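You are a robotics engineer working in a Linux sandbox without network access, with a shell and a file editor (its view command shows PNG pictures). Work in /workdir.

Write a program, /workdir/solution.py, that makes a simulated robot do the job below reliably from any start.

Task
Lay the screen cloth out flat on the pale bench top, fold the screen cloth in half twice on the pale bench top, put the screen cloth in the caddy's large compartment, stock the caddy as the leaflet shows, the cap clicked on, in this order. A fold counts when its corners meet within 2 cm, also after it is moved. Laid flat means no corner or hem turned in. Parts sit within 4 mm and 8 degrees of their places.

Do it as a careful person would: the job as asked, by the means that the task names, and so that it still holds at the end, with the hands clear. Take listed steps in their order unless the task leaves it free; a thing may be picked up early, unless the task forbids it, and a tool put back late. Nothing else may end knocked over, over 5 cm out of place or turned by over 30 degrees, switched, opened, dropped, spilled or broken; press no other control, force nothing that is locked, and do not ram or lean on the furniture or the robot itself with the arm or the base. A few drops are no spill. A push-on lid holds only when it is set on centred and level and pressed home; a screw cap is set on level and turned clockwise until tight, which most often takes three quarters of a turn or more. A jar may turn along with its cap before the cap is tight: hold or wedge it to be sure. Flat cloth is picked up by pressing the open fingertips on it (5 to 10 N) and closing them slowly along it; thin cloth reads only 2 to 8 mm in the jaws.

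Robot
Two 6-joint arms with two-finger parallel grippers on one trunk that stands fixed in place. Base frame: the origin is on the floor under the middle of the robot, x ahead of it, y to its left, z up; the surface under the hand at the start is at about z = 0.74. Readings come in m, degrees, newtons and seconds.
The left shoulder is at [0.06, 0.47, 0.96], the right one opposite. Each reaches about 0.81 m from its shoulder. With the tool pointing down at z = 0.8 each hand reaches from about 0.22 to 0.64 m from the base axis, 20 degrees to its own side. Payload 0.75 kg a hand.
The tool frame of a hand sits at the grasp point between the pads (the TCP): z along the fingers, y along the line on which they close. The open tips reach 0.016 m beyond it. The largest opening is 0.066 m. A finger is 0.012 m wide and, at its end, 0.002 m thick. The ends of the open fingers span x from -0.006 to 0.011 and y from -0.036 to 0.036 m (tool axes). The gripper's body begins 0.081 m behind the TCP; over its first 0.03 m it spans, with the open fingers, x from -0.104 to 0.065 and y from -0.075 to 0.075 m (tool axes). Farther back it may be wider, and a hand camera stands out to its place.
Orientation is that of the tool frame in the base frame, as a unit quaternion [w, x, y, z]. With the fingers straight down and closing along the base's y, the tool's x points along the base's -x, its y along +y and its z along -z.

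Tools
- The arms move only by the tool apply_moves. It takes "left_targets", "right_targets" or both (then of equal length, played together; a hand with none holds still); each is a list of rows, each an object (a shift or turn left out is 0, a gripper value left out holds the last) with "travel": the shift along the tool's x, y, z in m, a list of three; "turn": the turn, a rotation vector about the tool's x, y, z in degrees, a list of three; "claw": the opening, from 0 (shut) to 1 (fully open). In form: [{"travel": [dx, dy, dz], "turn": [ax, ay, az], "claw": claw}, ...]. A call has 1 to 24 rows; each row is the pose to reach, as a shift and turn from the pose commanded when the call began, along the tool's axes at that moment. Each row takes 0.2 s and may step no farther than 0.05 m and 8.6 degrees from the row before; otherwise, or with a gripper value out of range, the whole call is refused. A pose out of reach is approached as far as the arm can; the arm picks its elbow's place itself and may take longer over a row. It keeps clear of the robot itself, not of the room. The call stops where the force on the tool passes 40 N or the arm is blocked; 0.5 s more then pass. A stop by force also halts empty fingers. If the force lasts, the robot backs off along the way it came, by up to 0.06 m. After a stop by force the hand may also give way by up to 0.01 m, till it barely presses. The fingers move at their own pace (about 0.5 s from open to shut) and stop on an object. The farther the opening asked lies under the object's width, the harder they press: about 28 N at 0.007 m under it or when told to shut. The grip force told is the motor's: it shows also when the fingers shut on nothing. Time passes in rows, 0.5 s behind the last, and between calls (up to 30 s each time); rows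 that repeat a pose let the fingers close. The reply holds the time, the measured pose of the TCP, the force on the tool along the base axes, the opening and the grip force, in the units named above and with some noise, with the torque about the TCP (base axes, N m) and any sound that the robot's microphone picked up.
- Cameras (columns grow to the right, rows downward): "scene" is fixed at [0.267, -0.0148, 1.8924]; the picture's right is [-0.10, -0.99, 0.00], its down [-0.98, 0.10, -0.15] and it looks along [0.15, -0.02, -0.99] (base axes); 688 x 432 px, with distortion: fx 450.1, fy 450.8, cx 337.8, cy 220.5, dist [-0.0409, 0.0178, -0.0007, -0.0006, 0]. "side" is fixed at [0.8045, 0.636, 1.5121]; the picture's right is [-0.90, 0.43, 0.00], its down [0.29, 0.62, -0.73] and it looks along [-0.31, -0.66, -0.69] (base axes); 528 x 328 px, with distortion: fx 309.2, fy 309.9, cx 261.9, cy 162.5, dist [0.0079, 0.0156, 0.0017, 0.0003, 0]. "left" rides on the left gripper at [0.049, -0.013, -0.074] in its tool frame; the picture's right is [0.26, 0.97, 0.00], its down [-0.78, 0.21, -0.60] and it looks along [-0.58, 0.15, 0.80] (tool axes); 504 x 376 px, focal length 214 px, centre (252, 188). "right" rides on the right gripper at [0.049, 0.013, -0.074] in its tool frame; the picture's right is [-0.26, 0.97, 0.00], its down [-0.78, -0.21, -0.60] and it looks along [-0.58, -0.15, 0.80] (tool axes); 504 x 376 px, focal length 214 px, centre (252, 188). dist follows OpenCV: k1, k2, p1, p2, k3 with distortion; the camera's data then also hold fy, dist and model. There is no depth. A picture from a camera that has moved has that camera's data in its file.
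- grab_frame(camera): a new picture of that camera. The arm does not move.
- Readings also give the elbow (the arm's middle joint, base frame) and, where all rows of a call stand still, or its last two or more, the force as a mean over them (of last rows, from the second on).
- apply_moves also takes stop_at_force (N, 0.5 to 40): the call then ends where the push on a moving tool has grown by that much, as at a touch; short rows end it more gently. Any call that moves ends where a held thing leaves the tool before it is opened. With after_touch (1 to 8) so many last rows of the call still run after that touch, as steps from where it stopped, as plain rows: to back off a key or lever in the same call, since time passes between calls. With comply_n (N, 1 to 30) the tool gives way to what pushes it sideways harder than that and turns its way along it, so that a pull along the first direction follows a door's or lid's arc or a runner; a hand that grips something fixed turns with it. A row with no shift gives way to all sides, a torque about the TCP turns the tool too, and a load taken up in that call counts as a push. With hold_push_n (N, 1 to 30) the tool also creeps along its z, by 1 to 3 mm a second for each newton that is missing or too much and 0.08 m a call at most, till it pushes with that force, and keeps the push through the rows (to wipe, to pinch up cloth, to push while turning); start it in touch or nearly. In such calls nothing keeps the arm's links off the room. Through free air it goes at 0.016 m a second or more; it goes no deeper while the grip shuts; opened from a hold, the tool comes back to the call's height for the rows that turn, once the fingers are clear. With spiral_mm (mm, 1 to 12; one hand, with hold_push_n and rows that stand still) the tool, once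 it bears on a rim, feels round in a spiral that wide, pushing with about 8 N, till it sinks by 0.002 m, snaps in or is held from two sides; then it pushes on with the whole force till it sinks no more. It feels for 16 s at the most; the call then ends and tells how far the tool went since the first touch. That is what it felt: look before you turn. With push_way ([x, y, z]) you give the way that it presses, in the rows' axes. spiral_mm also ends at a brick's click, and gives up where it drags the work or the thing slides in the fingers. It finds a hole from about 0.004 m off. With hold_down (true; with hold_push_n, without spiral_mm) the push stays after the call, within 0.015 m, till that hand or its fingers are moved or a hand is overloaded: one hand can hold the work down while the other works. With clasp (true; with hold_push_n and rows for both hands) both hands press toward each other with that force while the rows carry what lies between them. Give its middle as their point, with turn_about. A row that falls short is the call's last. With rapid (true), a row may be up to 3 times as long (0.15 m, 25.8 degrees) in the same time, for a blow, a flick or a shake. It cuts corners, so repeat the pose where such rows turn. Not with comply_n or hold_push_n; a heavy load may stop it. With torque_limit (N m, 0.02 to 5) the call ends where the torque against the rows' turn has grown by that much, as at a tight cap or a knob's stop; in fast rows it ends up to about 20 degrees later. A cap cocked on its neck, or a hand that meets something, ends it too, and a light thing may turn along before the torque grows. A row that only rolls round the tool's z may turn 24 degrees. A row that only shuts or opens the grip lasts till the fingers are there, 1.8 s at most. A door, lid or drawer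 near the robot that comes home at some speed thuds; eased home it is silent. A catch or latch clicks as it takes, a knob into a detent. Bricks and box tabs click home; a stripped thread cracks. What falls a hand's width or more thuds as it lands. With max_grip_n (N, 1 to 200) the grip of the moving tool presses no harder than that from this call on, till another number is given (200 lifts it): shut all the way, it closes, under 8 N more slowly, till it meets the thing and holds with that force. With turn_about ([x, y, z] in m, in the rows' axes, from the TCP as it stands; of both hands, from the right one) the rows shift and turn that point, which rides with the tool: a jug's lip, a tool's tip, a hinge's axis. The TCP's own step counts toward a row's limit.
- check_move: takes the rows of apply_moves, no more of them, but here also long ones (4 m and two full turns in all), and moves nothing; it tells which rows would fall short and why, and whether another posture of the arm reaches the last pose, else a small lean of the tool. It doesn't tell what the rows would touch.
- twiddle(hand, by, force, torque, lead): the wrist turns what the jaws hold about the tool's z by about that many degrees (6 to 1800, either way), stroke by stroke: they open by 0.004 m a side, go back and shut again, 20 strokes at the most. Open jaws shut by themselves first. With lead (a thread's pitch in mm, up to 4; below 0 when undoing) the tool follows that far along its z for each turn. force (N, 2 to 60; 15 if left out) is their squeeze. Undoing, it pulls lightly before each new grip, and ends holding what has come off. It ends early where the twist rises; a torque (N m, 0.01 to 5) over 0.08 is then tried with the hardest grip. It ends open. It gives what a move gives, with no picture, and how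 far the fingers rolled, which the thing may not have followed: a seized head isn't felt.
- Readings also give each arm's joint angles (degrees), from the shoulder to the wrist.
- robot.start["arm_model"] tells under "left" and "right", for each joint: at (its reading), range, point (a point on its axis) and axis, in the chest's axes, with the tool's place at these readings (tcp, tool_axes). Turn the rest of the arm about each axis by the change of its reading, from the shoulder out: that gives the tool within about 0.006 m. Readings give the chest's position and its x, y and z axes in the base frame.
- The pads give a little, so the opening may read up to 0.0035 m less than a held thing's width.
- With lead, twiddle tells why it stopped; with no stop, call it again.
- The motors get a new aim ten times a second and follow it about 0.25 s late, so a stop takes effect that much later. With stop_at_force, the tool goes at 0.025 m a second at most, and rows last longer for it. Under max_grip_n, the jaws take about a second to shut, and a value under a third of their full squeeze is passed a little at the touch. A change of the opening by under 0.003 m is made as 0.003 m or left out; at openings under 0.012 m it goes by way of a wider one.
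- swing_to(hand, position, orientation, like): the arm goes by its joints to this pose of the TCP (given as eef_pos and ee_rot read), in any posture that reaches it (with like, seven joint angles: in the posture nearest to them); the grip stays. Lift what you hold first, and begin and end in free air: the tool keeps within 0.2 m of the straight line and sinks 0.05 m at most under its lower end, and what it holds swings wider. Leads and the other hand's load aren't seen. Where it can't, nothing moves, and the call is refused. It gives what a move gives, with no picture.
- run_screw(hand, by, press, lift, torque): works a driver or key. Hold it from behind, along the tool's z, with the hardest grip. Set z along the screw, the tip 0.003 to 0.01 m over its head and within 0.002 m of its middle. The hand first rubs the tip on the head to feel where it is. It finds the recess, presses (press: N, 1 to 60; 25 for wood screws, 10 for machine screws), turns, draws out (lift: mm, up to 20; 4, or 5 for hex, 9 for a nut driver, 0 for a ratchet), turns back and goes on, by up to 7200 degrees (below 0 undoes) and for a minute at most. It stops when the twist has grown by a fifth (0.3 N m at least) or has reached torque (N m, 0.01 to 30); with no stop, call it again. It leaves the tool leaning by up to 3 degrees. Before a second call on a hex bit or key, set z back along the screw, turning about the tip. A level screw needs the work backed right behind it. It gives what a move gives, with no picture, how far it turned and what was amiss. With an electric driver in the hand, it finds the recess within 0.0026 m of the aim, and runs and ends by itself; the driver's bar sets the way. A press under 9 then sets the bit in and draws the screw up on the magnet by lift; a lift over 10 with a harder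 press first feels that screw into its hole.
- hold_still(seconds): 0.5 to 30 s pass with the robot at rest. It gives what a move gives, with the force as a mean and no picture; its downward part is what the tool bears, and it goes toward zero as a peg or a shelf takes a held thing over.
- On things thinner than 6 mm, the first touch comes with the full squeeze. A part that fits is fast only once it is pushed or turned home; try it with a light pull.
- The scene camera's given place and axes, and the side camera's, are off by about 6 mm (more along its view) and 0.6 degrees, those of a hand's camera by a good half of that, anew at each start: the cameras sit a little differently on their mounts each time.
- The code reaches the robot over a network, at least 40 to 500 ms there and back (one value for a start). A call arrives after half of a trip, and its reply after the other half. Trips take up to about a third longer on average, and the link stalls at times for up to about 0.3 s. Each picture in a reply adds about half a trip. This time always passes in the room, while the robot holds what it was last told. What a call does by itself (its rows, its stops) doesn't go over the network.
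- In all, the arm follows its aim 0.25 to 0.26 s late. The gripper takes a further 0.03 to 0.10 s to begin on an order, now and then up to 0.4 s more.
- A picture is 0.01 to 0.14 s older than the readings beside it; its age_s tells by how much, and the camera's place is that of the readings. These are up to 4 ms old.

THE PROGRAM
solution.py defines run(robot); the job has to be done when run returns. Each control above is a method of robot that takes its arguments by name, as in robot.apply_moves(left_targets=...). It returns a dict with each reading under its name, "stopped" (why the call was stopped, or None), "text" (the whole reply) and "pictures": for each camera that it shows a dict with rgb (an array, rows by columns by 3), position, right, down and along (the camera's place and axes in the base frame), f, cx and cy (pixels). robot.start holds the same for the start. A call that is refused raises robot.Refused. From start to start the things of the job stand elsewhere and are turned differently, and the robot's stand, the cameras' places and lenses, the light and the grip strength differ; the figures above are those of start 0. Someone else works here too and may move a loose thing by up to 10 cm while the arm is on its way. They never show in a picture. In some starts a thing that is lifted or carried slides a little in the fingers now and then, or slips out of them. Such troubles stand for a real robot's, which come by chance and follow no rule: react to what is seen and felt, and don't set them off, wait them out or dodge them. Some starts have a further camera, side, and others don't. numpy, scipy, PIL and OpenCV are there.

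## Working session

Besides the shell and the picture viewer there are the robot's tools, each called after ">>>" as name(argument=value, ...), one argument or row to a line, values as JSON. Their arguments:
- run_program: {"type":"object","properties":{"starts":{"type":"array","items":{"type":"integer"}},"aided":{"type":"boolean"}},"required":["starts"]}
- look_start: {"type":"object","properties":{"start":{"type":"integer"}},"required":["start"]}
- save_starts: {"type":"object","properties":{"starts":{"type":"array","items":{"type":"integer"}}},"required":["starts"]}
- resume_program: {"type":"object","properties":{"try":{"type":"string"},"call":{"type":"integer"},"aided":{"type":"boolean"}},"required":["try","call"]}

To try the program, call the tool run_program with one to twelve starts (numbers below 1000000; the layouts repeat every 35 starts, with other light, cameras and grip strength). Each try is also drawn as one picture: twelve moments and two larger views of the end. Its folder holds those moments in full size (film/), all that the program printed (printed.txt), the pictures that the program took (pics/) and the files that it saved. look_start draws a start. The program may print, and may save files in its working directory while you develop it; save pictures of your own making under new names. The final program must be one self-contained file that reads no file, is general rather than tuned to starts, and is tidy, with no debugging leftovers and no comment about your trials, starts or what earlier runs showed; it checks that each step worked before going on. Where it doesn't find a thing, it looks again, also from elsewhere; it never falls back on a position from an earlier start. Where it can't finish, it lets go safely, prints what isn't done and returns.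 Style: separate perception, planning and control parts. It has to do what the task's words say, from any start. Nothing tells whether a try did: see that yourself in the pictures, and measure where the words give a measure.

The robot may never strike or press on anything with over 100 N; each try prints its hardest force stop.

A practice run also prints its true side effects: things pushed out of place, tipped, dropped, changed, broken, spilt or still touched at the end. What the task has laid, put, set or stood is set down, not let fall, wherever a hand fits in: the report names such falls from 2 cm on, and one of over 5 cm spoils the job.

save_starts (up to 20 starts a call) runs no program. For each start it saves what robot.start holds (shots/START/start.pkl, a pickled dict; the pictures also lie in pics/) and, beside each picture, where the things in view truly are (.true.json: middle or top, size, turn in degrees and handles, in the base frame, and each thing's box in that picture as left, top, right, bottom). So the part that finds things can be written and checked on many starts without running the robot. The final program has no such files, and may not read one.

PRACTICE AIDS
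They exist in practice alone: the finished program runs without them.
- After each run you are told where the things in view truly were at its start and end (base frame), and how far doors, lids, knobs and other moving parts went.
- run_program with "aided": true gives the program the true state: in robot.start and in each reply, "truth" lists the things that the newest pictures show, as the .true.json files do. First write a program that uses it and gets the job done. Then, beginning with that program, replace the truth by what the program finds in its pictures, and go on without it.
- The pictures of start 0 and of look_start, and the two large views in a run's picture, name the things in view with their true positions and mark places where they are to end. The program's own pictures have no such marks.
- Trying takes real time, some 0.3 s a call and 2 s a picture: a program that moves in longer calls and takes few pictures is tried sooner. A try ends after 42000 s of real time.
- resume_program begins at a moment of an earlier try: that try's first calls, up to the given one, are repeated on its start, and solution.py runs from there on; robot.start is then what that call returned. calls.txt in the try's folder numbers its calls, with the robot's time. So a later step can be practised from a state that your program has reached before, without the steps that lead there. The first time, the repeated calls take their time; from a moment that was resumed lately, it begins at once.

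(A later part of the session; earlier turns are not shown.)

```bash
cd /workdir; cat src/23_things_view.py src/24_bench.py
```

```text
# ======================================================================================
# Perception: rigid things, found by drawing them into the picture where they fit best
# ======================================================================================

PALETTE = {     # tints, as tints() gives them
    "wood": [(0, 0, 0), (0.01, 0.02, -0.3)],
    "cloth": [(0.02, 0.5, -0.05), (0.02, 0.3, -0.05), (0.04, 0.55, -0.5)],
    "tray": [(-0.35, -0.09, -0.1), (-0.28, -0.13, 0.05), (-0.3, -0.05, -0.7)],
    "grey": [(-0.15, -0.31, -0.4), (-0.12, -0.25, -0.52), (-0.17, -0.34, -1.0), (-0.11, -0.25, -1.2)],
    "white": [(-0.11, -0.24, 0.15), (-0.1, -0.2, -0.12)],
    "blue": [(-0.45, -0.42, -0.45), (-0.7, -0.52, -0.15), (-0.42, -0.45, 0.0), (-0.3, -0.39, 0.1)],
    "green": [(-0.6, 0.2, -0.12), (-0.45, 0.13, -0.05), (-0.36, 0.03, 0.08), (-0.52, 0.03, 0.17), (-0.55, 0.17, -0.6)],
    "red": [(0.88, -0.08, -1.0), (0.65, -0.08, -0.8)],
    "orange": [(0.12, 0.25, -0.5)],
    "dark": [(0.02, -0.14, -0.42), (0.02, -0.12, -0.8), (0.0, -0.15, -1.4)]}
TINT_WEIGHTS = np.array([1.0, 1.0, 0.3], np.float32)
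CIRCLE = np.array([direction(angle) for angle in range(0, 360, 15)])


def colour_match(view, colour):
    """From 1 where a pixel has this colour to -1 where it has another; 0 where the fingers are in the way."""
    if "distances" not in view.cache:
        tint = tints(view).astype(np.float32)
        view.cache["distances"] = {name: np.min([length((tint - np.float32(shade)) * TINT_WEIGHTS) for shade in shades], 0)
                                   for name, shades in PALETTE.items()}
    if colour not in view.cache:
        distances = view.cache["distances"]
        other = np.min([distance for name, distance in distances.items() if name != colour], 0)
        match = np.clip(2 * (other - distances[colour]) / (other + distances[colour] + 1e-6), -1, 1)
        view.cache[colour] = np.where(view.hidden, 0, match).astype(np.float32)
    return view.cache[colour]


def finger_mask(view, mount, opening):
    """The pixels that a hand's own fingers cover."""
    mask = np.zeros(view.rgb.shape[:2], np.uint8)
    for sign in (-1, 1):
        points = [[x, sign * y, 0.0148 - rise] for rise in (0, 0.03, 0.07)
                  for x in (-0.0011 - 0.18 * rise, 0.0087 + 0.21 * rise) for y in (opening / 2, opening / 2 + 0.0021 + 0.41 * rise)]
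        cv2.fillConvexPoly(mask, cv2.convexHull(view.project(np.array(points), mount).astype(np.int32)), 1)
    return grow(mask, 3)


def drawing(view, pieces, zoom):
    """Convex pieces (points, colour) as the camera would see them: their numbers from 1 on, and the top left pixel."""
    outlines = [view.project(points).clip(-60, max(view.rgb.shape) + 60) for points, _ in pieces]
    low, high = np.floor(np.vstack(outlines).min(0)) - 1, np.vstack(outlines).max(0) + 2
    labels = np.zeros(((high - low)[::-1] * zoom).astype(int), np.uint8)
    for i in np.argsort([-length(points.mean(0) - view.pose.place) for points, _ in pieces]):
        cv2.fillConvexPoly(labels, cv2.convexHull(((outlines[i] - low) * zoom * 16).astype(np.int32)), int(i) + 1, 8, 4)
    return labels, low


def agreement(view, pieces):
    """How many more pixels speak for the pieces than against them, and how many they cover."""
    size = np.ptp(view.project(np.vstack([points for points, _ in pieces])), axis=0).max()
    zoom = float(np.clip(200 / (size + 1), 0.4, 4).round(1))
    labels, low = drawing(view, pieces, zoom)
    window = np.array([[1 / zoom, 0, low[0]], [0, 1 / zoom, low[1]]])
    total = covered = 0.0
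    for i, (_, colour) in enumerate(pieces):
        if colour:
            match = cv2.warpAffine(colour_match(view, colour), window, labels.shape[::-1],
                                   flags=cv2.INTER_LINEAR | cv2.WARP_INVERSE_MAP)[labels == i + 1]
            total, covered = total + match.sum(), covered + np.count_nonzero(match)
    return total / zoom ** 2, covered / zoom ** 2


def climb(score, start, steps, rounds=2):
    """The values near start for which the score is highest."""
    start, steps = np.array(start, float), np.array(steps, float)
    for scale in (1.0, 0.4)[:rounds]:
        simplex = scale * np.vstack([np.zeros(len(start)), np.eye(len(start))])
        start = start + steps * minimize(lambda x: -score(start + steps * x), simplex[0], method="Nelder-Mead",
                                         options={"initial_simplex": simplex, "xatol": 0.04, "fatol": np.inf}).x
    return start


@dataclass(frozen=True)
class Part:
    """A part that is round about its axis. Bands are (height, radius, height, radius) in mm, and a colour."""
    name: str
    bands: tuple
    telltales: tuple              # the bands whose colours give it away
    grip_height: float
    grip_width: float
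    crisp: float                  # how clearly its edges show at the least when it is in its place
    lying_tilt: float = 90.0
    leans: tuple = (0, 12, 22, 30, 38, 45, 52)          # the angles to its axis at which the fingers may come
    soft: tuple = ()              # the bands that give in a grip

    @property
    def height(self):
        return self.bands[-1][2] / 1000

    @property
    def profile(self):
        return np.array([band[:4] for band in self.bands]).reshape(-1, 2) / 1000

    @property
    def rings(self):
        """The heights and radii at which it ends, steps in or out, or changes colour."""
        rings = [self.bands[0][:2], self.bands[-1][2:4]]
        for below, above in zip(self.bands, self.bands[1:]):
            if abs(below[3] - above[1]) > 0.9:
                rings += [below[2:4], above[:2]]
            elif below[4] != above[4]:
                rings.append(above[:2])
        return np.array(rings) / 1000


BOTTLE = Part("screen cleaner", ((0, 17.6, 23, 18, None), (23, 18, 76.6, 18, "blue"), (76.6, 18, 86, 18, "white"),
                                 (86, 18, 90.5, 14.2, "white"), (90.5, 11.2, 103, 11.2, "white"),
                                 (103, 6.6, 118, 6.5, "white")), (1, 4), 0.064, 0.036, 0.42)
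CAP = Part("pump cap", ((0, 13, 31, 13, "blue"),), (0,), 0.022, 0.027, 0.64)
BRUSH = Part("dusting brush", ((0, 8, 12, 8, None), (12, 8, 64.3, 8, "orange"), (64.3, 8.3, 79.2, 8.3, None),
                               (79.2, 7.5, 104, 12, "dark"), (104, 12, 112, 8.6, "dark")), (1, 4), 0.058, 0.016, 0.5, 88,
             (38, 45, 52))
TUBE = Part("swab tube", ((0, 13, 34, 13, "white"), (34, 13, 74, 13, "green"), (74, 13, 78.7, 13, None),
                          (78.7, 13.4, 90, 13.4, "green")), (3,), 0.07, 0.027, 0.58)
BULB = Part("air bulb", ((0, 15, 18.4, 15, "red"), (18.4, 15, 33, 22.5, "red"), (33, 22.5, 46, 25, "red"),
                         (46, 25, 62, 20.5, "red"), (62, 20.5, 78, 7.5, "red"), (78, 5.4, 122, 1.8, "dark")),
            (3,), 0.051, 0.05, 0.58, 78, soft=(1, 2, 3))
PARTS = (BOTTLE, CAP, BRUSH, TUBE, BULB)


@dataclass
class Sighting:
    """Where a part is. The score tells which share of its picture bears that out, less the share against."""
    part: Part
    foot: np.ndarray
    axis: np.ndarray
    score: float = 0.0

    def at(self, height):
        return self.foot + np.multiply.outer(height, self.axis)

    @property
    def middle(self):
        return self.at(self.part.height / 2)

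    @property
    def tilt(self):
        return float(np.degrees(np.arccos(np.clip(self.axis[2], -1, 1))))

    @property
    def standing(self):
        return self.tilt < 45

    def carried(self, start, goal):
        """Where the part gets to as the hand that holds it goes from one pose to another."""
        return Sighting(self.part, goal.point(start.local(self.foot)), goal.axes @ start.axes.T @ self.axis)

    def balls(self):
        heights = np.linspace(0, self.part.height, 9)
        radii = np.interp(heights, *self.part.profile.T)
        return np.c_[self.at(np.clip(heights, radii, np.maximum(self.part.height - radii, radii))), radii]

    def solids(self):
        if self.standing:
            return [Solid(self.foot[:2], self.at(high / 1000)[2], max(near, far) / 1000) for _, near, high, far, _ in self.part.bands]
        radius = self.part.profile[:, 1].max()
        return [Solid(self.middle[:2], self.middle[2] + radius, radius, (self.part.height / 2, 0), heading(self.axis))]

    def pieces(self):
        across = unit(np.cross(self.axis, [0.31, 0.83, 0.47]))
        circle = CIRCLE @ np.array([across, np.cross(self.axis, across)])
        rings = [self.at(height) + radius * circle for height, radius in self.part.profile]
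        return [(np.vstack(rings[2 * i:2 * i + 2]), band[4]) for i, band in enumerate(self.part.bands)]

    def edges(self, eye):
        """Points on the edges that the part shows to an eye, and the ways in which the edges run there."""
        level = (eye - self.foot) @ self.axis
        towards = eye - self.at(level)
        frame = np.array([unit(towards), np.cross(self.axis, unit(towards))])
        spoke = lambda angle: np.stack([np.cos(angle), np.sin(angle)], -1) @ frame
        points, ways = [], []
        for (low, near), (high, far) in np.delete(self.part.profile.reshape(-1, 2, 2), self.part.soft, 0):
            slope, heights = (far - near) / (high - low), np.arange(low + 0.001, high, 0.002)
            grazing = (near + slope * (level - low)) / length(towards)
            for angle in (np.arccos(grazing), -np.arccos(grazing)) if abs(grazing) < 1 else ():
                points.append(self.at(heights) + np.outer(near + slope * (heights - low), spoke(angle)))
                ways.append(np.tile(self.axis + slope * spoke(angle), (len(heights), 1)))
        for height, radius in self.part.rings:
            angles = np.arange(0, 2 * np.pi, 0.0015 / radius)
            points.append(self.at(height) + radius * spoke(angles))
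            ways.append(spoke(angles + np.pi / 2))
        points, ways = np.vstack(points), np.vstack(ways)
        rays = points[:, None] + unit(eye - points)[:, None] * np.geomspace(0.001, 0.1, 12)[:, None] - self.foot
        heights = rays @ self.axis
        within = np.interp(heights, *self.part.profile.T, left=0, right=0) - length(rays - heights[..., None] * self.axis)
        shown = (within < 0.0002).all(1)
        return points[shown], ways[shown]

    def scored(self, view):
        total, covered = agreement(view, self.pieces())
        self.score = total / max(covered, 30)
        return self


def resting(part, middle, floor, bearing=None):
    """A part with its middle over a place: standing, or lying with its top towards the bearing."""
    axis = UP if bearing is None else rot_z(bearing) @ rot_y(part.lying_tilt) @ UP
    lowest = (part.profile @ [axis[2], -length(axis[:2])]).min()
    return Sighting(part, at_height(middle[:2] - axis[:2] * part.height / 2, floor - lowest), axis)


def fit_resting(view, guess, floor):
    count = 2 if guess.standing else 3
    place = lambda x: resting(guess.part, x[:2], floor, *x[2:])
    best = climb(lambda x: agreement(view, place(x).pieces())[0], [*guess.middle[:2], heading(guess.axis)][:count],
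                 [0.004, 0.004, 10][:count])
    return place(best).scored(view)


def shown_edges(view, sighting, above=0.0):
    """The pixels and normals of a part's edges in a picture, from some height up, and the weight of those not shown."""
    points, ways = sighting.edges(view.pose.place)
    pixels = view.project(points)
    shown = view.inside(pixels, 2) & (sample(view.hidden, pixels) == 0) & (points[:, 2] > above)
    return pixels[shown], normals_of(pixels[shown], view.project(points[shown] + 0.0005 * ways[shown])), 0.1 * (~shown).sum()


def crispness(view, sighting, scale, above=0.0, fewest=10):
    """From 0 to 1: how clearly the picture has the part's edges, within scale pixels. Too few edges count as missing."""
    if ("logs", scale) not in view.cache:
        view.cache["logs", scale] = log_colours(view.rgb, 0.7 * scale) * np.float32([1.5, 1.5, 1.0])
    pixels, normals, unseen = shown_edges(view, sighting, above)
    if not len(pixels):
        return 0.0
    one, other = remap(view.cache["logs", scale], np.float32([pixels + scale * normals, pixels - scale * normals]))
    contrast = length(one - other)
    return float((contrast / (contrast + 0.15)).sum() / max(len(pixels) + unseen, fewest))


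def fit_edges(view, moved, steps, starts, above=0.0):
    """The sighting, of all that moved gives for values of about the size of steps, whose edges and colours show best."""
    steps, fewest = np.array(steps), max(0.9 * len(shown_edges(view, moved(starts[0]), above)[0]), 10)
    merit = lambda x, scale: crispness(view, moved(x), scale, above, fewest) - 0.006 * np.log1p((x / steps) ** 2).sum()
    with_colour = lambda x, scale: merit(x, scale) + 0.2 * moved(x).scored(view).score
    starts = starts[:1] + [x for rank in (merit, with_colour) for x in sorted(starts[1:], key=lambda x: -rank(x, 3))[:3]]
    fits = [climb(lambda x: merit(x, 1), climb(lambda x: merit(x, 3), start, steps, 1), steps / 2, 1) for start in starts]
    best = moved(max(fits, key=lambda x: with_colour(x, 1)))
    return replace(best, score=crispness(view, best, 1, above, fewest))


def fit_held(view, guess, hand, again=True):
    """A part between the pads: it may have slid, turned about the line on which they close, or tipped a little across it."""
    def moved(x):
        turn = turn_matrix(np.radians(x[3] * hand.axes[:, 1] + x[4] * np.cross(hand.axes[:, 1], guess.axis)))
        return Sighting(guess.part, hand.place + turn @ (guess.foot - hand.place + hand.axes @ x[:3]), turn @ guess.axis)

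    slides = [np.r_[-slide / 1000 * UP @ hand.axes, turn, tip] for slide in (*range(0, 41, 4), -4, -8, -12, -16)
              for turn in (0, -5, 5, -11, 11, -18, 18, -27, 27) for tip in ([0] if slide > 5 or guess.part.soft else (0, -3.5, 3.5))]
    seen = fit_edges(view.unmasked(), moved, [0.002, 0.001, 0.002, 2, 0.7 if guess.part.soft else 1.5], slides)
    if again and length(seen.foot - guess.foot) > 0.006:
        return fit_held(view, seen, hand, again=False)
    return replace(seen, axis=guess.axis) if seen.axis @ guess.axis > np.cos(np.radians(3)) else seen


def fit_seated(view, guess, above):
    """A part that should stand in its place, though maybe a little aslant or too high."""
    moved = lambda x: Sighting(guess.part, guess.foot + x[:3], unit(guess.axis + np.r_[np.radians(x[3:]), 0]))
    starts = [[x, y, 0, 0, 0] for x in (0, -0.004, 0.004) for y in (0, -0.004, 0.004)]
    return fit_edges(view, moved, [0.002, 0.002, 0.001, 1, 1], starts, above)


def guesses_at(view, part, floor_at):
    """Ways in which a part could stand or lie where one of its telltale colours shows."""
    for low, _, high, radius, colour in (part.bands[i] for i in part.telltales):
        least = 0.5 * (radius / 1000 * view.focal[0] / (view.pose.place[2] - BENCH_Z)) ** 2
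        _, _, stats, centres = cv2.connectedComponentsWithStats((colour_match(view, colour) > 0.2).astype(np.uint8))
        sized = (stats[1:, cv2.CC_STAT_AREA] > least) & (stats[1:, cv2.CC_STAT_AREA] < 400 * least)
        for pixel, bearing in itertools.product(centres[1:][sized], [None, *range(0, 360, 30)]):
            band = resting(part, np.zeros(2), BENCH_Z, bearing).at((low + high) / 2000)
            middle = (view.on_plane(pixel, band[2]) - band)[:2]
            if floor_at(middle):
                yield resting(part, middle, floor_at(middle), bearing)


def edges_tell(view, sighting, scale=2):
    """The crispness in a picture of a hand's camera; from afar it tells nothing either way."""
    return 0.5 if view.joints is None else crispness(view, sighting, scale)


def find_part(view, part, floor_at, expected):
    """The best fit of a part, standing or lying, wherever floor_at gives a floor for it; None if there is none."""
    guesses = sorted(guesses_at(view, part, floor_at), key=lambda guess: -guess.scored(view).score)
    best = [guess for guess in guesses if guess.standing][:3] + [guess for guess in guesses if not guess.standing][:3]
    fits = [fit_resting(view, guess, floor_at(guess.middle)) for guess in best + expected if floor_at(guess.middle)]
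    merit = lambda fit: agreement(view, fit.pieces())[0] * fit.score * (1.0 if fit.standing else 0.75)
    fits = sorted((fit for fit in fits if fit.score > 0.1 and edges_tell(view, fit) > 0.38), key=lambda fit: merit(fit) * edges_tell(view, fit) ** 4)
    rivals = [fit for fit in fits if length(fit.middle - fits[-1].middle) < 0.012]      # a lying cap has a standing one's outline
    return max(rivals, key=lambda fit: merit(fit) * edges_tell(view, fit, 1) ** 8, default=None)


def hide(view, sighting, margin=2):
    """The same picture with a part's pixels taken out of account."""
    labels, low = drawing(view, sighting.pieces(), 1)
    covered = cv2.warpAffine(labels, np.c_[np.eye(2), low], view.rgb.shape[1::-1], flags=cv2.INTER_NEAREST) > 0
    return view.without(grow(covered, margin))


def find_parts(view, floor_at, parts, known, least):
    """Sightings by part. What one part explains is not used for the next, for the cap is as blue as the label."""
    found = {}
    for part in parts:
        sighting = find_part(view, part, floor_at, [known[part]] if part in known else [])
        if sighting and (sighting.score > least or edges_tell(view, sighting) > 0.63):
            found[part] = sighting
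            view = hide(view, sighting)
    return found


def fit_box(view, box, colour):
    """A box on the bench, moved and turned to where its colour is."""
    moved = lambda x: replace(box, middle=x[:2], yaw=x[2])
    pieces = lambda x: [(moved(x).corners(), colour)]
    best = climb(lambda x: agreement(view, pieces(x))[0], [*box.middle, box.yaw], [0.008, 0.008, 3])
    total, covered = agreement(view, pieces(best))
    return moved(best), total / max(covered, 1)


def find_box(view, box, colour, floor_at):
    """The best fit of a box of known size anywhere on the bench; None if there is none."""
    grid, fits = Grid(np.array([0.15, -0.8]), np.array([0.8, 0.6]), 0.004), []
    match = remap(colour_match(view, colour), grid.pixels(view, box.top)) * (floor_at(grid.xy) > 0)
    for patch in blobs(shrink(grow(match > 0.1, 3), 5), smallest=box.half[0] * box.half[1] / grid.cell ** 2)[:3]:
        middle, _, angle = cv2.minAreaRect(grid.xy[patch].astype(np.float32))
        fits += [fit_box(view, replace(box, middle=np.array(middle), yaw=wrap(angle, 90) + turn), colour) for turn in (0, 90)]
    on_wood = lambda fit: sample(wood_mask(view), view.project(at_height(fit.border(0.025), BENCH_Z))).mean()
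    merits = [score * on_wood(fit) for fit, score in fits]
    return fits[np.argmax(merits)][0] if max(merits, default=0) > 0.12 else None


def find_bench_corner(view):
    """The near left corner of the bench top."""
    grid = Grid(np.array([0.05, -0.4]), np.array([0.7, 0.75]), 0.002)
    wood = remap(wood_mask(view), grid.pixels(view))
    edge = lambda shares: int(np.cumsum(shares - 0.3).argmax())
    front = edge(wood[:, grid.xy[0, :, 1] < 0.3].mean(1))
    left = grid.shape[1] - 1 - edge(wood[:front].mean(0)[::-1])
    return grid.xy[front, left]


# ======================================================================================
# Perception: the caddy's sockets, and what is known of the bench
# ======================================================================================

BENCH_WIDTH, WIDTH_IN_USE = 1.24, 1.06      # leads lie along the right end
LINING = 0.004                    # the floors of the tray and the caddy lie this high above the bench
TRAY = Solid(np.zeros(2), BENCH_Z + 0.018, half=(0.04, 0.125))
CADDY = Solid(np.zeros(2), BENCH_Z + 0.036, half=(0.14, 0.106))
COMPARTMENT = Solid(np.array([-0.036, 0.0]), BENCH_Z + LINING, half=(0.1, 0.101))
SOCKETS = {     # from left to right as the leaflet has them: place in the caddy, height and middle radius of the rim
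    BOTTLE: ((0.103, 0.0762), 0.0357, 0.021), BRUSH: ((0.103, 0.0282), 0.0357, 0.0103),
    TUBE: ((0.103, -0.0148), 0.0357, 0.0155), BULB: ((0.103, -0.072), 0.0252, 0.0175)}
TRUNK = [Solid(np.zeros(2), 0.843, half=(0.16, 0.284)), Solid(np.zeros(2), 0.808, half=(0.189, 0.5)),
         *(Solid(SHOULDER[side][:2], 0.885, 0.121) for side in SIDES)]      # what the arms keep clear of by themselves
COLLAR = 0.103                    # the height on the bottle of the collar over which the cap goes
CAP_SEAT = 0.0925                 # the height on the bottle of the cap's lower edge when it is on


def rim_points(caddy, part, wider=0.0):
    place, height, radius = SOCKETS[part]
    circle = np.array([direction(angle) for angle in range(0, 360, 8)])
    return at_height(caddy.place(place) + (radius + wider) * circle, BENCH_Z + height + caddy.top - CADDY.top)


def rim_in_view(view, caddy, part):
    """Which points of a socket's rim the picture shows."""
    pixels = view.project(rim_points(caddy, part))
    return view.inside(pixels, 3) & (sample(view.hidden, pixels) == 0)


def fit_sockets(view, caddy, part, empty):
    """The caddy moved to where the empty sockets' rims shine, one of them best; and how clearly that one shows.
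    Where several rims are in view, their spacing also tells how far below the camera they are."""
    shade, middle = np.log(blur(view.rgb.mean(2), 0.6) + 4), rim_points(caddy, part).mean(0)
    slope = (middle - view.pose.place)[:2] / (middle - view.pose.place)[2]

    def moved(x, y, rise=0.0, turn=0.0):
        place = middle[:2] + [x, y] + rise * slope + rot_z(turn)[:2, :2] @ (caddy.middle - middle[:2])
        return replace(caddy, middle=place, top=caddy.top + rise, yaw=caddy.yaw + turn)

    def shine(box, which):
        hole, inner, outer, beside = (sample(shade, view.project(rim_points(box, which, wider)))
                                      for wider in (-0.0022, -0.0008, 0.0008, 0.0022))
        steps = (inner - hole).clip(-0.1, 0.3) + (outer - beside).clip(-0.1, 0.3)
        return (steps * rim_in_view(view, box, which)).mean()

    all_shine = lambda x: sum(shine(moved(*x), which) for which in [part, *empty])
    fit = max(itertools.product(np.arange(-0.015, 0.0151, 0.0015), repeat=2), key=all_shine)
    fit = climb(lambda x: shine(moved(*x), part), fit, [0.001, 0.001])
    if sum(rim_in_view(view, moved(*fit), which).mean() > 0.6 for which in empty) > 1:
        rises = np.arange(-0.006, 0.0061, 0.002) + CADDY.top - caddy.top
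        fit = climb(all_shine, max(([*fit, rise, turn] for rise in rises for turn in (-1, 0, 1)), key=all_shine), [0.0005, 0.0005, 0.001, 0.5])
    return moved(*fit), shine(moved(*fit), part)


class Bench:
    """What is known of the bench top and the things on it."""

    def __init__(self, scene):
        self.corner = find_bench_corner(scene)
        self.scene = self.tray = self.caddy = self.cloth = None
        self.fold_faces = None                              # the direction from the cloth's middle to its last fold
        self.fold_leeway = 0.0                              # by how much the measures of the folded cloth may be too large
        self.top_rise = self.tip_spread = 0.0               # of its corners: how high the top one stands, how far they lie apart
        self.berth = 0.045                                  # how far the parts are kept from the cloth
        self.loose, self.seated = {}, []
        self.failed = {part: [] for part in PARTS}          # the ways to handle each part that have not worked
        self.update(scene)

    def place(self, back, right):
        """The point so far behind the bench's front edge and so far from its left edge."""
        return self.corner + [back, -right]

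    def floor_at(self, places):
        """The height on which a part would rest; 0 off the part of the bench that is in use."""
        places = np.asarray(places)[..., :2]
        in_use = (abs(places - self.place(0.23, WIDTH_IN_USE / 2)) < [0.23, WIDTH_IN_USE / 2]).all(-1)
        lined = sum(box.beside(places) < 0 for box in (self.tray, self.caddy) if box)
        return in_use * (BENCH_Z + LINING * lined)

    def compartment(self):
        return replace(COMPARTMENT, middle=self.caddy.place(COMPARTMENT.middle), yaw=self.caddy.yaw)

    def seat(self, part):
        """The part in its place in the caddy."""
        foot = at_height(self.caddy.place(SOCKETS[BOTTLE if part is CAP else part][0]), BENCH_Z + LINING + self.caddy.top - CADDY.top)
        return Sighting(part, foot + (part is CAP) * CAP_SEAT * UP, UP)

    def without_seated(self, view, but=None):
        for part in self.seated:
            view = view if part is but else hide(view, self.seat(part), margin=4)
        return view

    def in_seat(self, view, part):
        """The part, if a picture from close by shows it in its place. The cap may sit cocked until it is pressed home."""
        seat, slack = self.seat(part), 2.5 if part is CAP else 1
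        seen = fit_seated(self.without_seated(view, but=part) if part is not CAP else view, seat, CADDY.top)
        log('in_seat', part.name, mm(seen.middle - seat.middle), 'tilt %.1f score %.2f' % (seen.tilt, seen.score), true_part(RIG[0], part))  #D
        shot(view, 'seat', seen.pieces())  #D
        in_place = length(seen.middle - seat.middle) < 0.007 * slack and seen.tilt < 7 * slack
        return seen if in_place and seen.score > part.crisp else None

    def work_area(self, margin=0.0):
        """The part of the bench that the work on the cloth needs."""
        return Solid(self.place(0.25, 0.68), 0, margin, (0.3, 0.34))

    def in_the_way(self):
        """The loose parts that stand in the work area or by the cloth."""
        near_cloth = lambda sighting: self.cloth is not None and self.cloth.depth(sighting.balls()).max() > -self.berth
        return [part for part, sighting in self.loose.items() if (part is not BRUSH or not self.tray.beside(sighting.foot) < 0)
                and (self.work_area().beside(sighting.middle) < 0 or near_cloth(sighting))]

    def note_caddy(self, caddy):
        self.caddy = replace(caddy, yaw=wrap(caddy.yaw, 180))

    def update_boxes(self, view, only_missing=False):
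        """Look for the caddy and the tray. The slim brush is too faint from afar, but its ring is on the tray."""
        tray, caddy = find_box(view, TRAY, "tray", self.floor_at), find_box(view, CADDY, "grey", self.floor_at)
        is_news = lambda seen, known: seen and (not known or not only_missing and length(seen.middle - known.middle) > 0.012)
        if is_news(caddy, self.caddy):
            self.note_caddy(caddy)
        if is_news(tray, self.tray):
            if not self.tray or BRUSH in self.loose and length(self.loose[BRUSH].foot[:2] - self.tray.middle) < 0.02:
                self.loose[BRUSH] = resting(BRUSH, tray.middle, BENCH_Z + LINING)
            self.tray = tray

    def update(self, scene):
        """Take in a picture of the scene camera."""
        self.update_boxes(scene)
        self.scene, self.cloth = scene, see_cloth(scene, self.floor_at)
        wanted = [part for part in PARTS if part is not BRUSH and part not in self.seated]
        self.loose.update(find_parts(self.without_seated(scene), self.floor_at, wanted, self.loose, least=0.2))

    def update_from_hand(self, view, part):
        """Look for a part in a picture of a hand's camera."""
        wanted = [other for other in ([BOTTLE] if part is CAP else []) + [part] if other not in self.seated]
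        found = find_parts(self.without_seated(view), self.floor_at, wanted, self.loose, least=0.33)
        for q, f in found.items(): log('hand sees', q.name, mm(f.foot), 'tilt %.0f col %.2f crisp %.2f' % (f.tilt, f.score, crispness(view, f, 2)), true_part(RIG[0], q))  #D
        self.loose.update(found)
        return found.get(part)

    def fixtures(self):
        """The robot's trunk, the leaflet that leans away at the back, the wall on the right, and the leads."""
        back = [Solid(self.place(depth + 0.3, BENCH_WIDTH / 2), BENCH_Z + top, half=(0.3, BENCH_WIDTH / 2))
                for depth, top in ((0.475, 0.07), (0.51, 0.15), (0.55, 0.3))]
        return TRUNK + back + [Solid(self.place(0.3, BENCH_WIDTH + 0.3), 2.0, half=(1.0, 0.3)),
                               Solid(self.place(0.45, 1.15), BENCH_Z + 0.012, half=(0.21, 0.07))]

    def caddy_solids(self):
        caddy = self.caddy
        return caddy.hollow(BENCH_Z + LINING) + [Solid(caddy.place((0.0655, 0)), caddy.top, 0.0015, (0, caddy.half[1]), caddy.yaw)] + [
            Solid(caddy.place(place), BENCH_Z + height, radius + 0.001) for place, height, radius in SOCKETS.values()]

    def standing(self, without=()):
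        sightings = [sighting for sighting in (*self.loose.values(), *map(self.seat, self.seated)) if sighting.part not in without]
        return [solid for sighting in sightings for solid in sighting.solids()]

    def solids(self, without=()):
        return self.fixtures() + self.tray.hollow(BENCH_Z + LINING) + self.caddy_solids() + self.standing(without)
```

```bash
cd /workdir; cat src/52_part_skills.py src/60_setup.py src/62_part_jobs.py | grep -v '#D$'
```

```text
# ======================================================================================
# Control: taking, carrying and seating parts
# ======================================================================================

PART_GRIP = 16                    # N: enough to carry and seat a part, and gentle on the cap and the bulb
NUDGES = [(0, 0), (-1.5, 0), (0, 1.5), (1.5, 0), (0, -1.5),      # mm away from the shoulder and across, to find a hole
          (-2.5, 2.5), (2.5, 2.5), (-2.5, -2.5), (2.5, -2.5)]
SEEMS_OFF = {BOTTLE: (-0.3, 0.4), CAP: (-1.5, 0.8),              # mm by which a held part's foot seems ahead and to the left
             BRUSH: (0.4, 0.1), TUBE: (0.0, 0.4), BULB: (1.4, -0.2)}


class Handler:
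    """One hand's work on one part, from the first look to letting go."""

    def __init__(self, rig, bench, part, plan):
        self.rig, self.bench, self.part, self.plan = rig, bench, part, plan
        self.side, self.arm = plan.side, rig.arms[plan.side]
        self.grip = self.held = self.view = None          # the part is at self.held with the hand at self.grip
        self.crispest = 0.5                               # how clearly it has shown there at best

    def pose_for(self, foot):
        return pose_to_put(self.grip, self.held, Sighting(self.part, foot, UP), self.plan.put_yaw)

    @property
    def foot(self):
        return self.held.carried(self.grip, self.arm.pose).foot

    def check_hold(self):
        if self.arm.width < self.part.grip_width * 0.6 or "left the" in (self.rig.reply["stopped"] or ""):
            self.held = None
            raise Mishap(f"the {self.part.name} is not in the fingers")

    def go(self, path):
        stopped = self.rig.play({self.side: path})["stopped"]
        self.check_hold()
        if stopped or length(self.arm.pose.tip - self.arm.goal.tip) > 0.025:
            self.rig.resume(self.side)
            raise Mishap(f"the hand fell short: {stopped}")

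    def go_to(self, pose, speed=0.08):
        self.go(straight(self.arm.goal, pose, speed))

    def take(self):
        """Look once more from close by, then grip the part."""
        rig, plan, expected = self.rig, self.plan, self.bench.loose[self.part]
        rig.fetch(self.side, drawn_back(grasp_pose(expected, plan.take_yaw, plan.lean)), FULL_OPENING)
        seen = self.bench.update_from_hand(rig.look(self.side), self.part)
        if seen is None:
            del self.bench.loose[self.part]
            raise Mishap(f"the {self.part.name} is not where it was")
        if length(seen.middle - expected.middle) > 0.012 or seen.axis @ expected.axis < 0.96:
            raise Mishap(f"the {self.part.name} has moved")
        pose = grasp_pose(seen, plan.take_yaw, plan.lean)
        if rig.move(self.side, drawn_back(pose), pose, speed=0.12, opening=wide_opening(self.part))["stopped"]:
            raise Mishap(f"the hand met something on its way to the {self.part.name}")
        rig.settle(self.side)
        if length(self.arm.pose.tip - pose.tip) > 0.004:
            raise Mishap(f"the hand does not get to the {self.part.name}")
        across = self.arm.pose.axes[:, 1]
        self.grip, self.held = self.arm.pose, replace(seen, foot=seen.foot + across * ((self.arm.pose.place - seen.middle) @ across))
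        rig.grip({self.side: 0.0}, rows=1, max_grip_n=PART_GRIP)
        self.check_hold()
        del self.bench.loose[self.part]

    def lift(self):
        """Raise the part to carrying height, upright."""
        if self.held.standing:
            self.go_to(self.arm.goal.shifted(UP * (CARRY_Z - self.held.foot[2])))
        else:
            self.go(self.checked(raising_path(self.arm.errors, self.grip, self.held, self.bench.solids())))
        self.inspect()
        if self.foot[2] < CARRY_Z - 0.006:
            self.go_to(self.arm.goal.shifted(UP * (CARRY_Z - self.foot[2])))
            self.inspect()

    def checked(self, path):
        if path is None:
            raise Mishap(f"there is no way to carry the {self.part.name}")
        return path

    def inspect(self):
        """See how the part sits in the fingers now, and give the picture without it."""
        self.view, hand = self.rig.look(self.side), self.arm.pose
        guess = self.held.carried(self.grip, hand)
        seen = fit_held(self.view, guess, hand)
        if seen.score < 0.8 * self.crispest:
            raise Mishap(f"the {self.part.name} sits badly in the fingers")
        self.grip, self.held, self.crispest = hand, seen, max(seen.score, self.crispest)
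        return hide(self.view, seen, margin=4)

    def carry(self, pose):
        hand = self.arm.goal
        self.go(self.checked(carry_path(self.arm.errors, hand, self.held.carried(self.grip, hand), pose, self.bench.solids())))

    def lower(self, deepest):
        """Go down by small steps till the hand lags behind because the part bears on something."""
        for _ in range(int(deepest / 0.003)):
            if self.arm.pose.tip[2] - self.arm.goal.tip[2] > 0.0015:
                break
            self.go_to(self.arm.goal.shifted(-UP * 0.003), speed=0.02)

    def let_go(self):
        self.rig.grip({self.side: narrow_opening(self.part)}, rows=3)
        self.held = None
        self.rig.withdraw(self.side)

    def set_down(self, foot):
        """Stand the part on the bench, and see that it stays up."""
        self.carry(self.pose_for(at_height(foot, CARRY_Z)))
        self.inspect()
        self.go_to(self.pose_for(foot + UP * 0.016))
        self.inspect()
        self.rig.ease_down(self.side, self.pose_for(foot + UP * 0.004))
        self.go_to(self.pose_for(foot - UP * 0.002), speed=0.02)
        self.lower(0.012)
        self.bench.loose[self.part] = resting(self.part, foot, foot[2])
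        self.let_go()
        self.bench.update_from_hand(self.rig.look(self.side), self.part)

    def stand_up(self):
        self.lift()
        self.set_down(self.plan.goal.foot)

    def lay_down(self):
        """Take a lying part to where it can be stood up."""
        pose = grasp_pose(self.plan.goal, self.plan.put_yaw, self.plan.lean)
        self.go_to(self.arm.goal.shifted(UP * 0.045))
        self.carry(pose.shifted(UP * 0.045))
        self.go_to(pose, speed=0.05)
        self.bench.loose[self.part] = self.plan.goal
        self.let_go()

    def find_socket(self):
        """Bring the part beside its socket and see where the middle of its rim is."""
        bench = self.bench
        above = self.pose_for(at_height(bench.seat(self.part).foot, OVER_CADDY_Z))
        self.carry(peeping_pose(self.arm.errors, bench, self.grip, self.held, self.view, above, bench.solids()))
        view = bench.without_seated(self.inspect())
        caddy, shine = fit_sockets(view, bench.caddy, self.part, [part for part in SOCKETS if part not in bench.seated])
        if shine < 0.1:
            raise Mishap(f"the socket of the {self.part.name} cannot be seen")
        bench.note_caddy(caddy)
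        return rim_points(caddy, self.part).mean(0)

    def find_collar(self):
        """Bring the cap over the bottle and see where the middle of the bottle's collar is."""
        bottle = self.bench.seat(BOTTLE)
        beside = bottle.at(BOTTLE.height + 0.016) + 0.06 * unit(at_height(self.foot - bottle.foot, 0))
        if self.foot[2] < bottle.at(COLLAR)[2]:
            self.carry(self.pose_for(at_height(beside, OVER_CADDY_Z + 0.04)))
            self.go_to(self.pose_for(beside))
        self.go_to(self.pose_for(bottle.at(BOTTLE.height + 0.016)))
        seen = fit_seated(self.inspect(), bottle, CADDY.top)
        if seen.score < 0.4 or seen.tilt > 2.8:
            raise Mishap(f"the {BOTTLE.name} cannot be seen in its socket")
        self.go_to(self.pose_for(seen.at(BOTTLE.height + 0.008)))
        return seen.at(COLLAR)

    def gets_down(self, rim, depth):
        """Lower the part's foot so far below a rim; False if the hand lags behind."""
        self.go_to(self.pose_for(rim - UP * depth), speed=0.03)
        return self.foot[2] < rim[2] - depth + min(depth / 2, 0.006)

    def sink(self, find_hole, depths):
        """Lower the part's foot into a hole by stages, trying round about if it bears on the rim."""
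        for nudge in NUDGES:
            hole = find_hole()
            aim = hole + rot_z(heading(hole - SHOULDER[self.side])) @ at_height(nudge, 0) / 1000
            aim[:2] += (1.5 * self.arm.goal.axes[:2, 2] + rot_z(self.plan.put_yaw)[:2, :2] @ SEEMS_OFF[self.part]) / 1000
            self.go_to(self.pose_for(aim + UP * 0.015))
            self.inspect()
            self.rig.ease_down(self.side, self.pose_for(aim + UP * 0.0025), tolerance=0.0012)
            if all(self.gets_down(aim, depth) for depth in depths):
                return
            self.go_to(self.pose_for(aim + UP * 0.022))
        raise Mishap(f"the {self.part.name} does not go in")

    def seat(self):
        """Stand the part in its socket."""
        self.lift()
        self.sink(self.find_socket, (0.009, 0.015, SOCKETS[self.part][1] - LINING + 0.001))
        self.let_go()

    def put_on_bottle(self):
        """Set the cap on the bottle's collar."""
        self.lift()
        self.sink(self.find_collar, [0.009])
        self.go_to(self.arm.goal.shifted(-UP * 0.003), speed=0.03)
        self.let_go()


def press_cap(rig, top):
    """Press on the top of the cap with the right hand's shut fingers; True if it clicks."""
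    arm, radial = rig.arms["right"], heading(top - SHOULDER["right"])
    pose = reaching(arm.errors, top + at_height(0.005 * direction(radial), 0.0), radial, tilt=6)
    push = -UP - at_height(0.35 * direction(radial), 0)             # the soft arm gives outwards
    rig.fetch("right", pose.shifted(UP * 0.04), 0.0)
    rig.ease_down("right", pose.shifted(UP * 0.004))
    rig.move("right", pose, speed=0.02)
    idle = arm.force[2]
    for depth in np.arange(0.01, 0.085, 0.008):
        stopped = rig.move("right", pose.shifted(push * depth), speed=0.03)["stopped"]
        if stopped or "snap" in rig.heard or abs(arm.force[2] - idle) > 30 or length(arm.pose.tip - pose.tip) > 0.009:
            break
    rig.move("right", pose, pose.shifted(UP * 0.02), speed=0.05)
    rig.withdraw("right")
    return "snap" in rig.heard


# ======================================================================================
# The job: getting ready
# ======================================================================================

SURVEY_POSES = {        # azimuth, reach, height, lean, twist
    "left": [(58, 0.42, 0.97, 0, -20), (48, 0.54, 0.95, 0, 30), (45, 0.62, 0.94, 25, -30), (35, 0.48, 0.94, -10, -60),
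             (20, 0.42, 0.94, 0, 60), (25, 0.32, 0.95, 10, 0), (60, 0.56, 0.94, 20, -70), (38, 0.46, 0.98, -15, 70)],
    "right": [(50, 0.40, 0.97, 0, -20), (48, 0.54, 0.95, 0, 30), (45, 0.62, 0.94, 25, -30), (28, 0.52, 0.92, -10, -50),
              (10, 0.50, 0.92, 0, 60), (25, 0.32, 0.92, 10, 0), (30, 0.56, 0.90, 15, -70), (35, 0.44, 0.96, -15, 70)]}


def get_ready(rig):
    """Clear the scene camera's view and calibrate the cameras and arms on the bench top."""
    for side in SIDES:
        here = rig.arms[side].pose
        rig.swing(side, Pose(at_height(here.place, max(here.place[2], 1.0)), hand_axes(0)))
    rig.travel({side: stowed(side) for side in SIDES}, openings={side: FULL_OPENING for side in SIDES})
    scene, views = rig.look("scene", 3), {side: [] for side in SIDES}
    given = scene.pose
    for attempt in range(2):
        for side in SIDES:
            for azimuth, reach, z, lean, twist in SURVEY_POSES[side]:
                rig.travel({side: polar_pose(side, azimuth - 6 * attempt, reach - 0.04 * attempt, z, lean, twist)})
                views[side].append(rig.look(side))
            rig.travel({side: stowed(side)})
        scene.pose, errors = given, {side: ArmErrors(side) for side in SIDES}
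        misfit = calibrate(scene, views, errors)
        if misfit < 6:
            rig.scene_pose = scene.pose
            for side in SIDES:
                rig.arms[side].errors = errors[side]
            return scene
    raise Trouble("the cameras could not be calibrated on the bench top")


# ======================================================================================
# The job: clearing room and stocking the caddy
# ======================================================================================

STOCKING_ORDER = (BOTTLE, CAP, BRUSH, TUBE, BULB)
SEARCH_POSES = [("right", 68, 0.52), ("right", 60, 0.45), ("right", 50, 0.39), ("right", 35, 0.3), ("left", 50, 0.36),
                ("left", 35, 0.33), ("left", 20, 0.3), ("left", 30, 0.48), ("right", 35, 0.45), ("right", 10, 0.3)]


def survey(rig, bench):
    """Look at the whole bench with the arms out of the way."""
    rig.stow(*SIDES)
    bench.update(rig.look("scene", 2))


def hand_views(rig, z=0.97):
    """Pictures of the bench from the hands' cameras, one at a time."""
    for side, azimuth, reach in SEARCH_POSES:
        rig.fetch(side, polar_pose(side, azimuth, reach, z), FULL_OPENING)
        yield rig.look(side)


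def find_bench(rig, scene):
    """The bench with the caddy and the tray on it; what the scene camera does not show, the hands' cameras look for."""
    bench, views = Bench(scene), hand_views(rig, 1.05)
    while not (bench.caddy and bench.tray):
        view = next(views, None)
        if view is None:
            raise Trouble("the caddy and the tray cannot both be found")
        bench.update_boxes(view, only_missing=True)
        survey(rig, bench)
    return bench


def search(rig, bench, part):
    """If it is not known where a part is, look for it from above and then with the hands' cameras."""
    if part not in bench.loose:
        survey(rig, bench)
    return part in bench.loose or any(bench.update_from_hand(view, part) for view in hand_views(rig))


def locate(rig, bench, part):
    if not search(rig, bench, part):
        raise Trouble(f"the {part.name} cannot be found")
    return bench.loose[part]


def handle(rig, bench, part, plan, finish):
    """Take a part and finish with it as told. After a mishap, stand it somewhere if it is still held."""
    handler = Handler(rig, bench, part, plan)
    try:
        handler.take()
        finish(handler)
        return True
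    except Mishap as mishap:
        bench.failed[part].append(plan)
        rescue(handler)
        return False


def rescue(handler):
    """Stand a held part on a free spot close by; failing that, lower it where it is."""
    errors, part = handler.arm.errors, handler.part
    with suppress(Mishap):
        if handler.held and handler.view:
            here = handler.held.carried(handler.grip, handler.arm.goal).foot
            handler.go_to(handler.arm.goal.shifted(UP * max(OVER_CADDY_Z - here[2], 0.035 * (part is CAP))))
            for spot in free_spots(handler.bench, part, [], lambda spots: length(spots - here[:2])):
                for _, yaw in grasps(errors, spot, handler.plan.lean, narrow_opening(part), handler.bench.solids()):
                    handler.plan = replace(handler.plan, put_yaw=yaw)
                    if can_turn(errors, handler.arm.goal, handler.pose_for(at_height(spot.foot, CARRY_Z))):
                        return handler.set_down(spot.foot)
    with suppress(Mishap):
        if handler.held:
            handler.lower(handler.arm.pose.tip[2] - BENCH_Z)
    handler.let_go()


def shift_part(rig, bench, part, keep_out, cost):
    """Bring a part to the cheapest free spot that a hand can reach; False if there is no way."""
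    plan = plan_shift(rig.errors, bench, locate(rig, bench, part), keep_out, cost)
    if plan:
        handle(rig, bench, part, plan, Handler.stand_up if plan.goal.standing else Handler.lay_down)
    return plan is not None


def make_way(rig, bench, part, keep_out):
    """Move the nearest neighbour of a part that no hand can get at."""
    here = bench.loose[part].middle[:2]
    apart = {other: length(sighting.middle[:2] - here) for other, sighting in bench.loose.items() if other is not part}
    return any(shift_part(rig, bench, other, keep_out + [Solid(here, 0, radius=0.17)], lambda spots: length(spots - here))
               for other in sorted(apart, key=lambda other: (other is BRUSH, apart[other])) if apart[other] < 0.16)


def clear_room(rig, bench):
    """Stand the parts aside that are in the way of the work on the cloth. One that the cloth covers has to wait."""
    left_out, patience = [], {part: min(len(plans) + 2, 12) for part, plans in bench.failed.items()}
    for _ in range(12):
        survey(rig, bench)
        in_way = [part for part in bench.in_the_way() if part not in left_out and len(bench.failed[part]) < patience[part]]
        if not in_way:
            break
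        part = max(in_way, key=lambda part: bench.loose[part].middle[1])
        here, keep_out = bench.loose[part].middle[:2], [bench.work_area(0.09)]
        no_nearer = [Solid(here - [0, 1], 0, half=(1, 1.05))]
        if not (shift_part(rig, bench, part, keep_out, lambda spots: length(spots - here) - spots[:, 1])
                or shift_part(rig, bench, part, no_nearer, lambda spots: length(spots - SHOULDER["left"][:2]))):
            left_out.append(part)


def stock_part(rig, bench, part):
    """Put one part in its place, by way of the middle of the bench if the right hand cannot reach it."""
    relay = lambda spots: length(spots - [bench.corner[0] + 0.14, -0.06])
    for _ in range(12):
        survey(rig, bench)
        sighting, rig.heard = locate(rig, bench, part), ""
        if sighting.standing and length(sighting.foot - bench.seat(part).foot) < 0.007:
            return bench.seated.append(bench.loose.pop(part).part)
        plan = sighting.standing and plan_transfer(rig.errors["right"], bench, sighting, [bench.seat(part)], bench.failed[part])
        if plan and plan.cost < 8:
            if handle(rig, bench, part, plan, Handler.put_on_bottle if part is CAP else Handler.seat):
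                seen = bench.in_seat(rig.look("right"), part) or see_seated(rig, bench, part)
                if seen:
                    if part is CAP:
                        click_cap(rig, bench, seen)
                    return bench.seated.append(part)
        elif not shift_part(rig, bench, part, [], relay) and not make_way(rig, bench, part, []):
            raise Trouble(f"no hand can get at the {part.name}")
    raise Trouble(f"the {part.name} could not be put in its place")


def click_cap(rig, bench, cap):
    """Press on the cap right over the collar, which also sets it straight, until it is heard to click."""
    for _ in range(4):
        if "snap" in rig.heard or press_cap(rig, at_height(cap.foot, bench.seat(CAP).at(CAP.height)[2])):
            return
        cap = see_seated(rig, bench, CAP) or cap
    raise Trouble("the cap does not click on")


def see_seated(rig, bench, part):
    """The part, if it shows in its place from above, from one of three sides."""
    place = bench.seat(part).foot[:2]
    for turn in (0, -35, 35):
        yaw = heading(place - SHOULDER["right"][:2]) + turn
        pose = reaching(rig.arms["right"].errors, at_height(place - 0.01 * direction(yaw), SAFE_Z), yaw)
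        if pose:
            rig.fetch("right", pose, FULL_OPENING)
            if seen := bench.in_seat(rig.look("right"), part):
                return seen
    return None


def stock_caddy(rig, bench):
    """Put all the parts in their places, then see that they are all still there."""
    for _ in range(3):
        for part in STOCKING_ORDER:
            if part not in bench.seated:
                stock_part(rig, bench, part)
        for part in STOCKING_ORDER[::-1]:
            under_cap = part is BOTTLE and CAP in bench.seated
            if not under_cap and not see_seated(rig, bench, part):
                bench.seated.remove(part)
        if len(bench.seated) == len(STOCKING_ORDER):
            return
    raise Trouble("the parts do not stay in their places")
```

```bash
cd /workdir/dev; grep -n "\.read(\|\.box()" ../src/*.py | cut -c1-120; grep -n "except Mishap" -A2 ../src/62_part_jobs.py | cut -c1-160; cat > e301.py <<'E'
from ed import sub
sub('src/10_geometry.py',('''
    def read(self, layer, places):
        return sample(layer, self.index(places)[..., ::-1])
''',''))
sub('src/22_cloth_view.py',('''    def box(self):
        """The width and the length of the smallest box round the outline."""
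        return np.sort(cv2.minAreaRect(self.points.astype(np.float32) * 1000)[1]) / 1000

''','''    def box(self): return np.sort(cv2.minAreaRect(self.points.astype(np.float32) * 1000)[1]) / 1000  #D
'''))
sub('src/64_fold_jobs.py',('''                return
        done.clear()
''','''                return
        print(f"Beginning anew: could not {CLOTH_STEPS[len(done)][0]}.")
        done.clear()
'''))
sub('src/70_run.py',('''    except Trouble as trouble:
        print(f"The hands''','''    except (Trouble, rig.robot.Refused) as trouble:
        print(f"The hands'''),('''    except Trouble as trouble:
        log(''','''    except (Trouble, robot.Refused) as trouble:
        log('''))
sub('src/62_part_jobs.py',('''        bench.failed[part].append(plan)
        rescue(handler)''','''        print(f"Trying again: {mishap}.")
        bench.failed[part].append(plan)
        rescue(handler)'''))
sub('dev/build.py',("s=s.replace('except Mishap as mishap:','except Mishap:');","import re; s=re.sub(r'except Mishap as mishap:(?!\\n *print)','except Mishap:',s);"))
E
python3 e301.py; python3 build.py final; python3 und.py; awk 'length>132{print FILENAME":"FNR": "$0}' ../src/*.py | grep -v '#D$'
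```

```text
../src/64_fold_jobs.py:117:            log('STEP', CLOTH_STEPS[index][0], shows(bench), mm(bench.cloth.box()), 'lee', le
57:    except Mishap as mishap:
58-        log('MISHAP', mishap)  #D
59-        bench.failed[part].append(plan)
unused ['run']
UNDEFINED register {'BANDS'}
unread attrs set()
lines 3537 longest 159 over120 116 over135 14
../src/23_things_view.py:163:             return [Solid(self.foot[:2], self.at(high / 1000)[2], max(near, far) / 1000) for _, near, high, far, _ in self.part.bands]
../src/23_things_view.py:256:               for turn in (0, -5, 5, -11, 11, -18, 18, -27, 27) for tip in ([0] if slide > 5 or guess.part.soft else (0, -3.5, 3.5))]
../src/23_things_view.py:294:     fits = sorted((fit for fit in fits if fit.score > 0.1 and edges_tell(view, fit) > 0.38), key=lambda fit: merit(fit) * edges_tell(view, fit) ** 4)
../src/24_bench.py:54:         fit = climb(all_shine, max(([*fit, rise, turn] for rise in rises for turn in (-1, 0, 1)), key=all_shine), [0.0005, 0.0005, 0.001, 0.5])
../src/24_bench.py:88:         foot = at_height(self.caddy.place(SOCKETS[BOTTLE if part is CAP else part][0]), BENCH_Z + LINING + self.caddy.top - CADDY.top)
../src/24_bench.py:153:         return caddy.hollow(BENCH_Z + LINING) + [Solid(caddy.place((0.0655, 0)), caddy.top, 0.0015, (0, caddy.half[1]), caddy.yaw)] + [
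../src/31_plan_hands.py:210:                 cost = cost + (np.maximum(tips[:, 0] - bench.corner[0] - 0.44, 0) / 0.01) ** 2 + (np.maximum(0.23 - tips[:, 0], 0) / 0.02) ** 2
../src/32_plan_parts.py:92:             lifted = raising_path(errors, hand, sighting, solids) if to_stand and not sighting.standing else [hand.shifted(UP * 0.044)]
../src/33_plan_cloth.py:138:             options = (Pinch(place, yaw, tilt + more, 0.0, ((tilt + more) / 30) ** 2 + (length(place - rim) / 0.04) ** 2 + (turn / 200) ** 2)
../src/33_plan_cloth.py:165:     return lines + [(ends, min(lack, 0.06)) for ends in (frame[::2], frame[1::2]) if (lack := diagonal - length(ends[1] - ends[0])) > 0.006]
../src/33_plan_cloth.py:186:     return plan_draw(errors, bench, [(0, ends, -direction(ways).T, unit(ends - ends[::-1]) * (lack / 2 + 0.008))] if lack > 0.008 else [])
../src/33_plan_cloth.py:197:     just inside its tip, and bends it into so narrow an arch and back. Give the hand, its first grip, its poses and openings; or None."""
../src/33_plan_cloth.py:201:     openings = np.r_[0.006 + (width - 0.006) * eased(9), [width] * 4, np.interp(range(1, 12), (0, 5, 6, 11), (width, arch, arch, width))]
../src/33_plan_cloth.py:220:             cost = abs(slant(poses[1].point(CAMERA_PLACE[side]), corner, yaw) - 1.5) + abs(poses[1].axes[2, 1]) + abs(turn) / 50 + abs(twist) / 400
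../src/33_plan_cloth.py:254:     return [on_floor(bench, Spot(place, 0, 90, 0.045)) for place in places[(cloth.depth(places) > 0.015) & (bench.floor_at(places) > 0)]]
../src/34_plan_folds.py:16: DOUBLED_SHAPE = [(0.045, 0.12), (0.02, 0.147), (-0.135, 0.147), (-0.135, -0.147), (0.02, -0.147), (0.045, -0.12)]      # with room to draw it
../src/51_cloth_skills.py:42:         lacks = {side: depth * give[side] - rig.arms[side].held_up for side in sides if not again or rig.arms[side].force[2] < FIRM_PRESS}
../src/51_cloth_skills.py:45:         if rig.play({side: [rig.arms[side].goal.shifted(down[side] * lack * share) for share in (0.4, 0.8, 1, 1)] for side, lack in lacks.items()})["stopped"]:
../src/51_cloth_skills.py:58:     rig.travel({side: grip.hovering(rig.arms[side].errors) for side, grip in grips.items()}, openings={side: grip.opening for side, grip in grips.items()})
../src/51_cloth_skills.py:69:     come_down(rig, {side: replace(grip, roll=grip.roll + (0, 2.5, -2.5)[rig.arms[side].misses % 3]) for side, grip in grips.items()})
../src/52_part_skills.py:63:         self.grip, self.held = self.arm.pose, replace(seen, foot=seen.foot + across * ((self.arm.pose.place - seen.middle) @ across))
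../src/63_cloth_jobs.py:119:             if not (stands or turned) or not stroke_corner(rig, bench, corner, strokes, max(curl.rise, lack) < 0.014 and not strokes):
```

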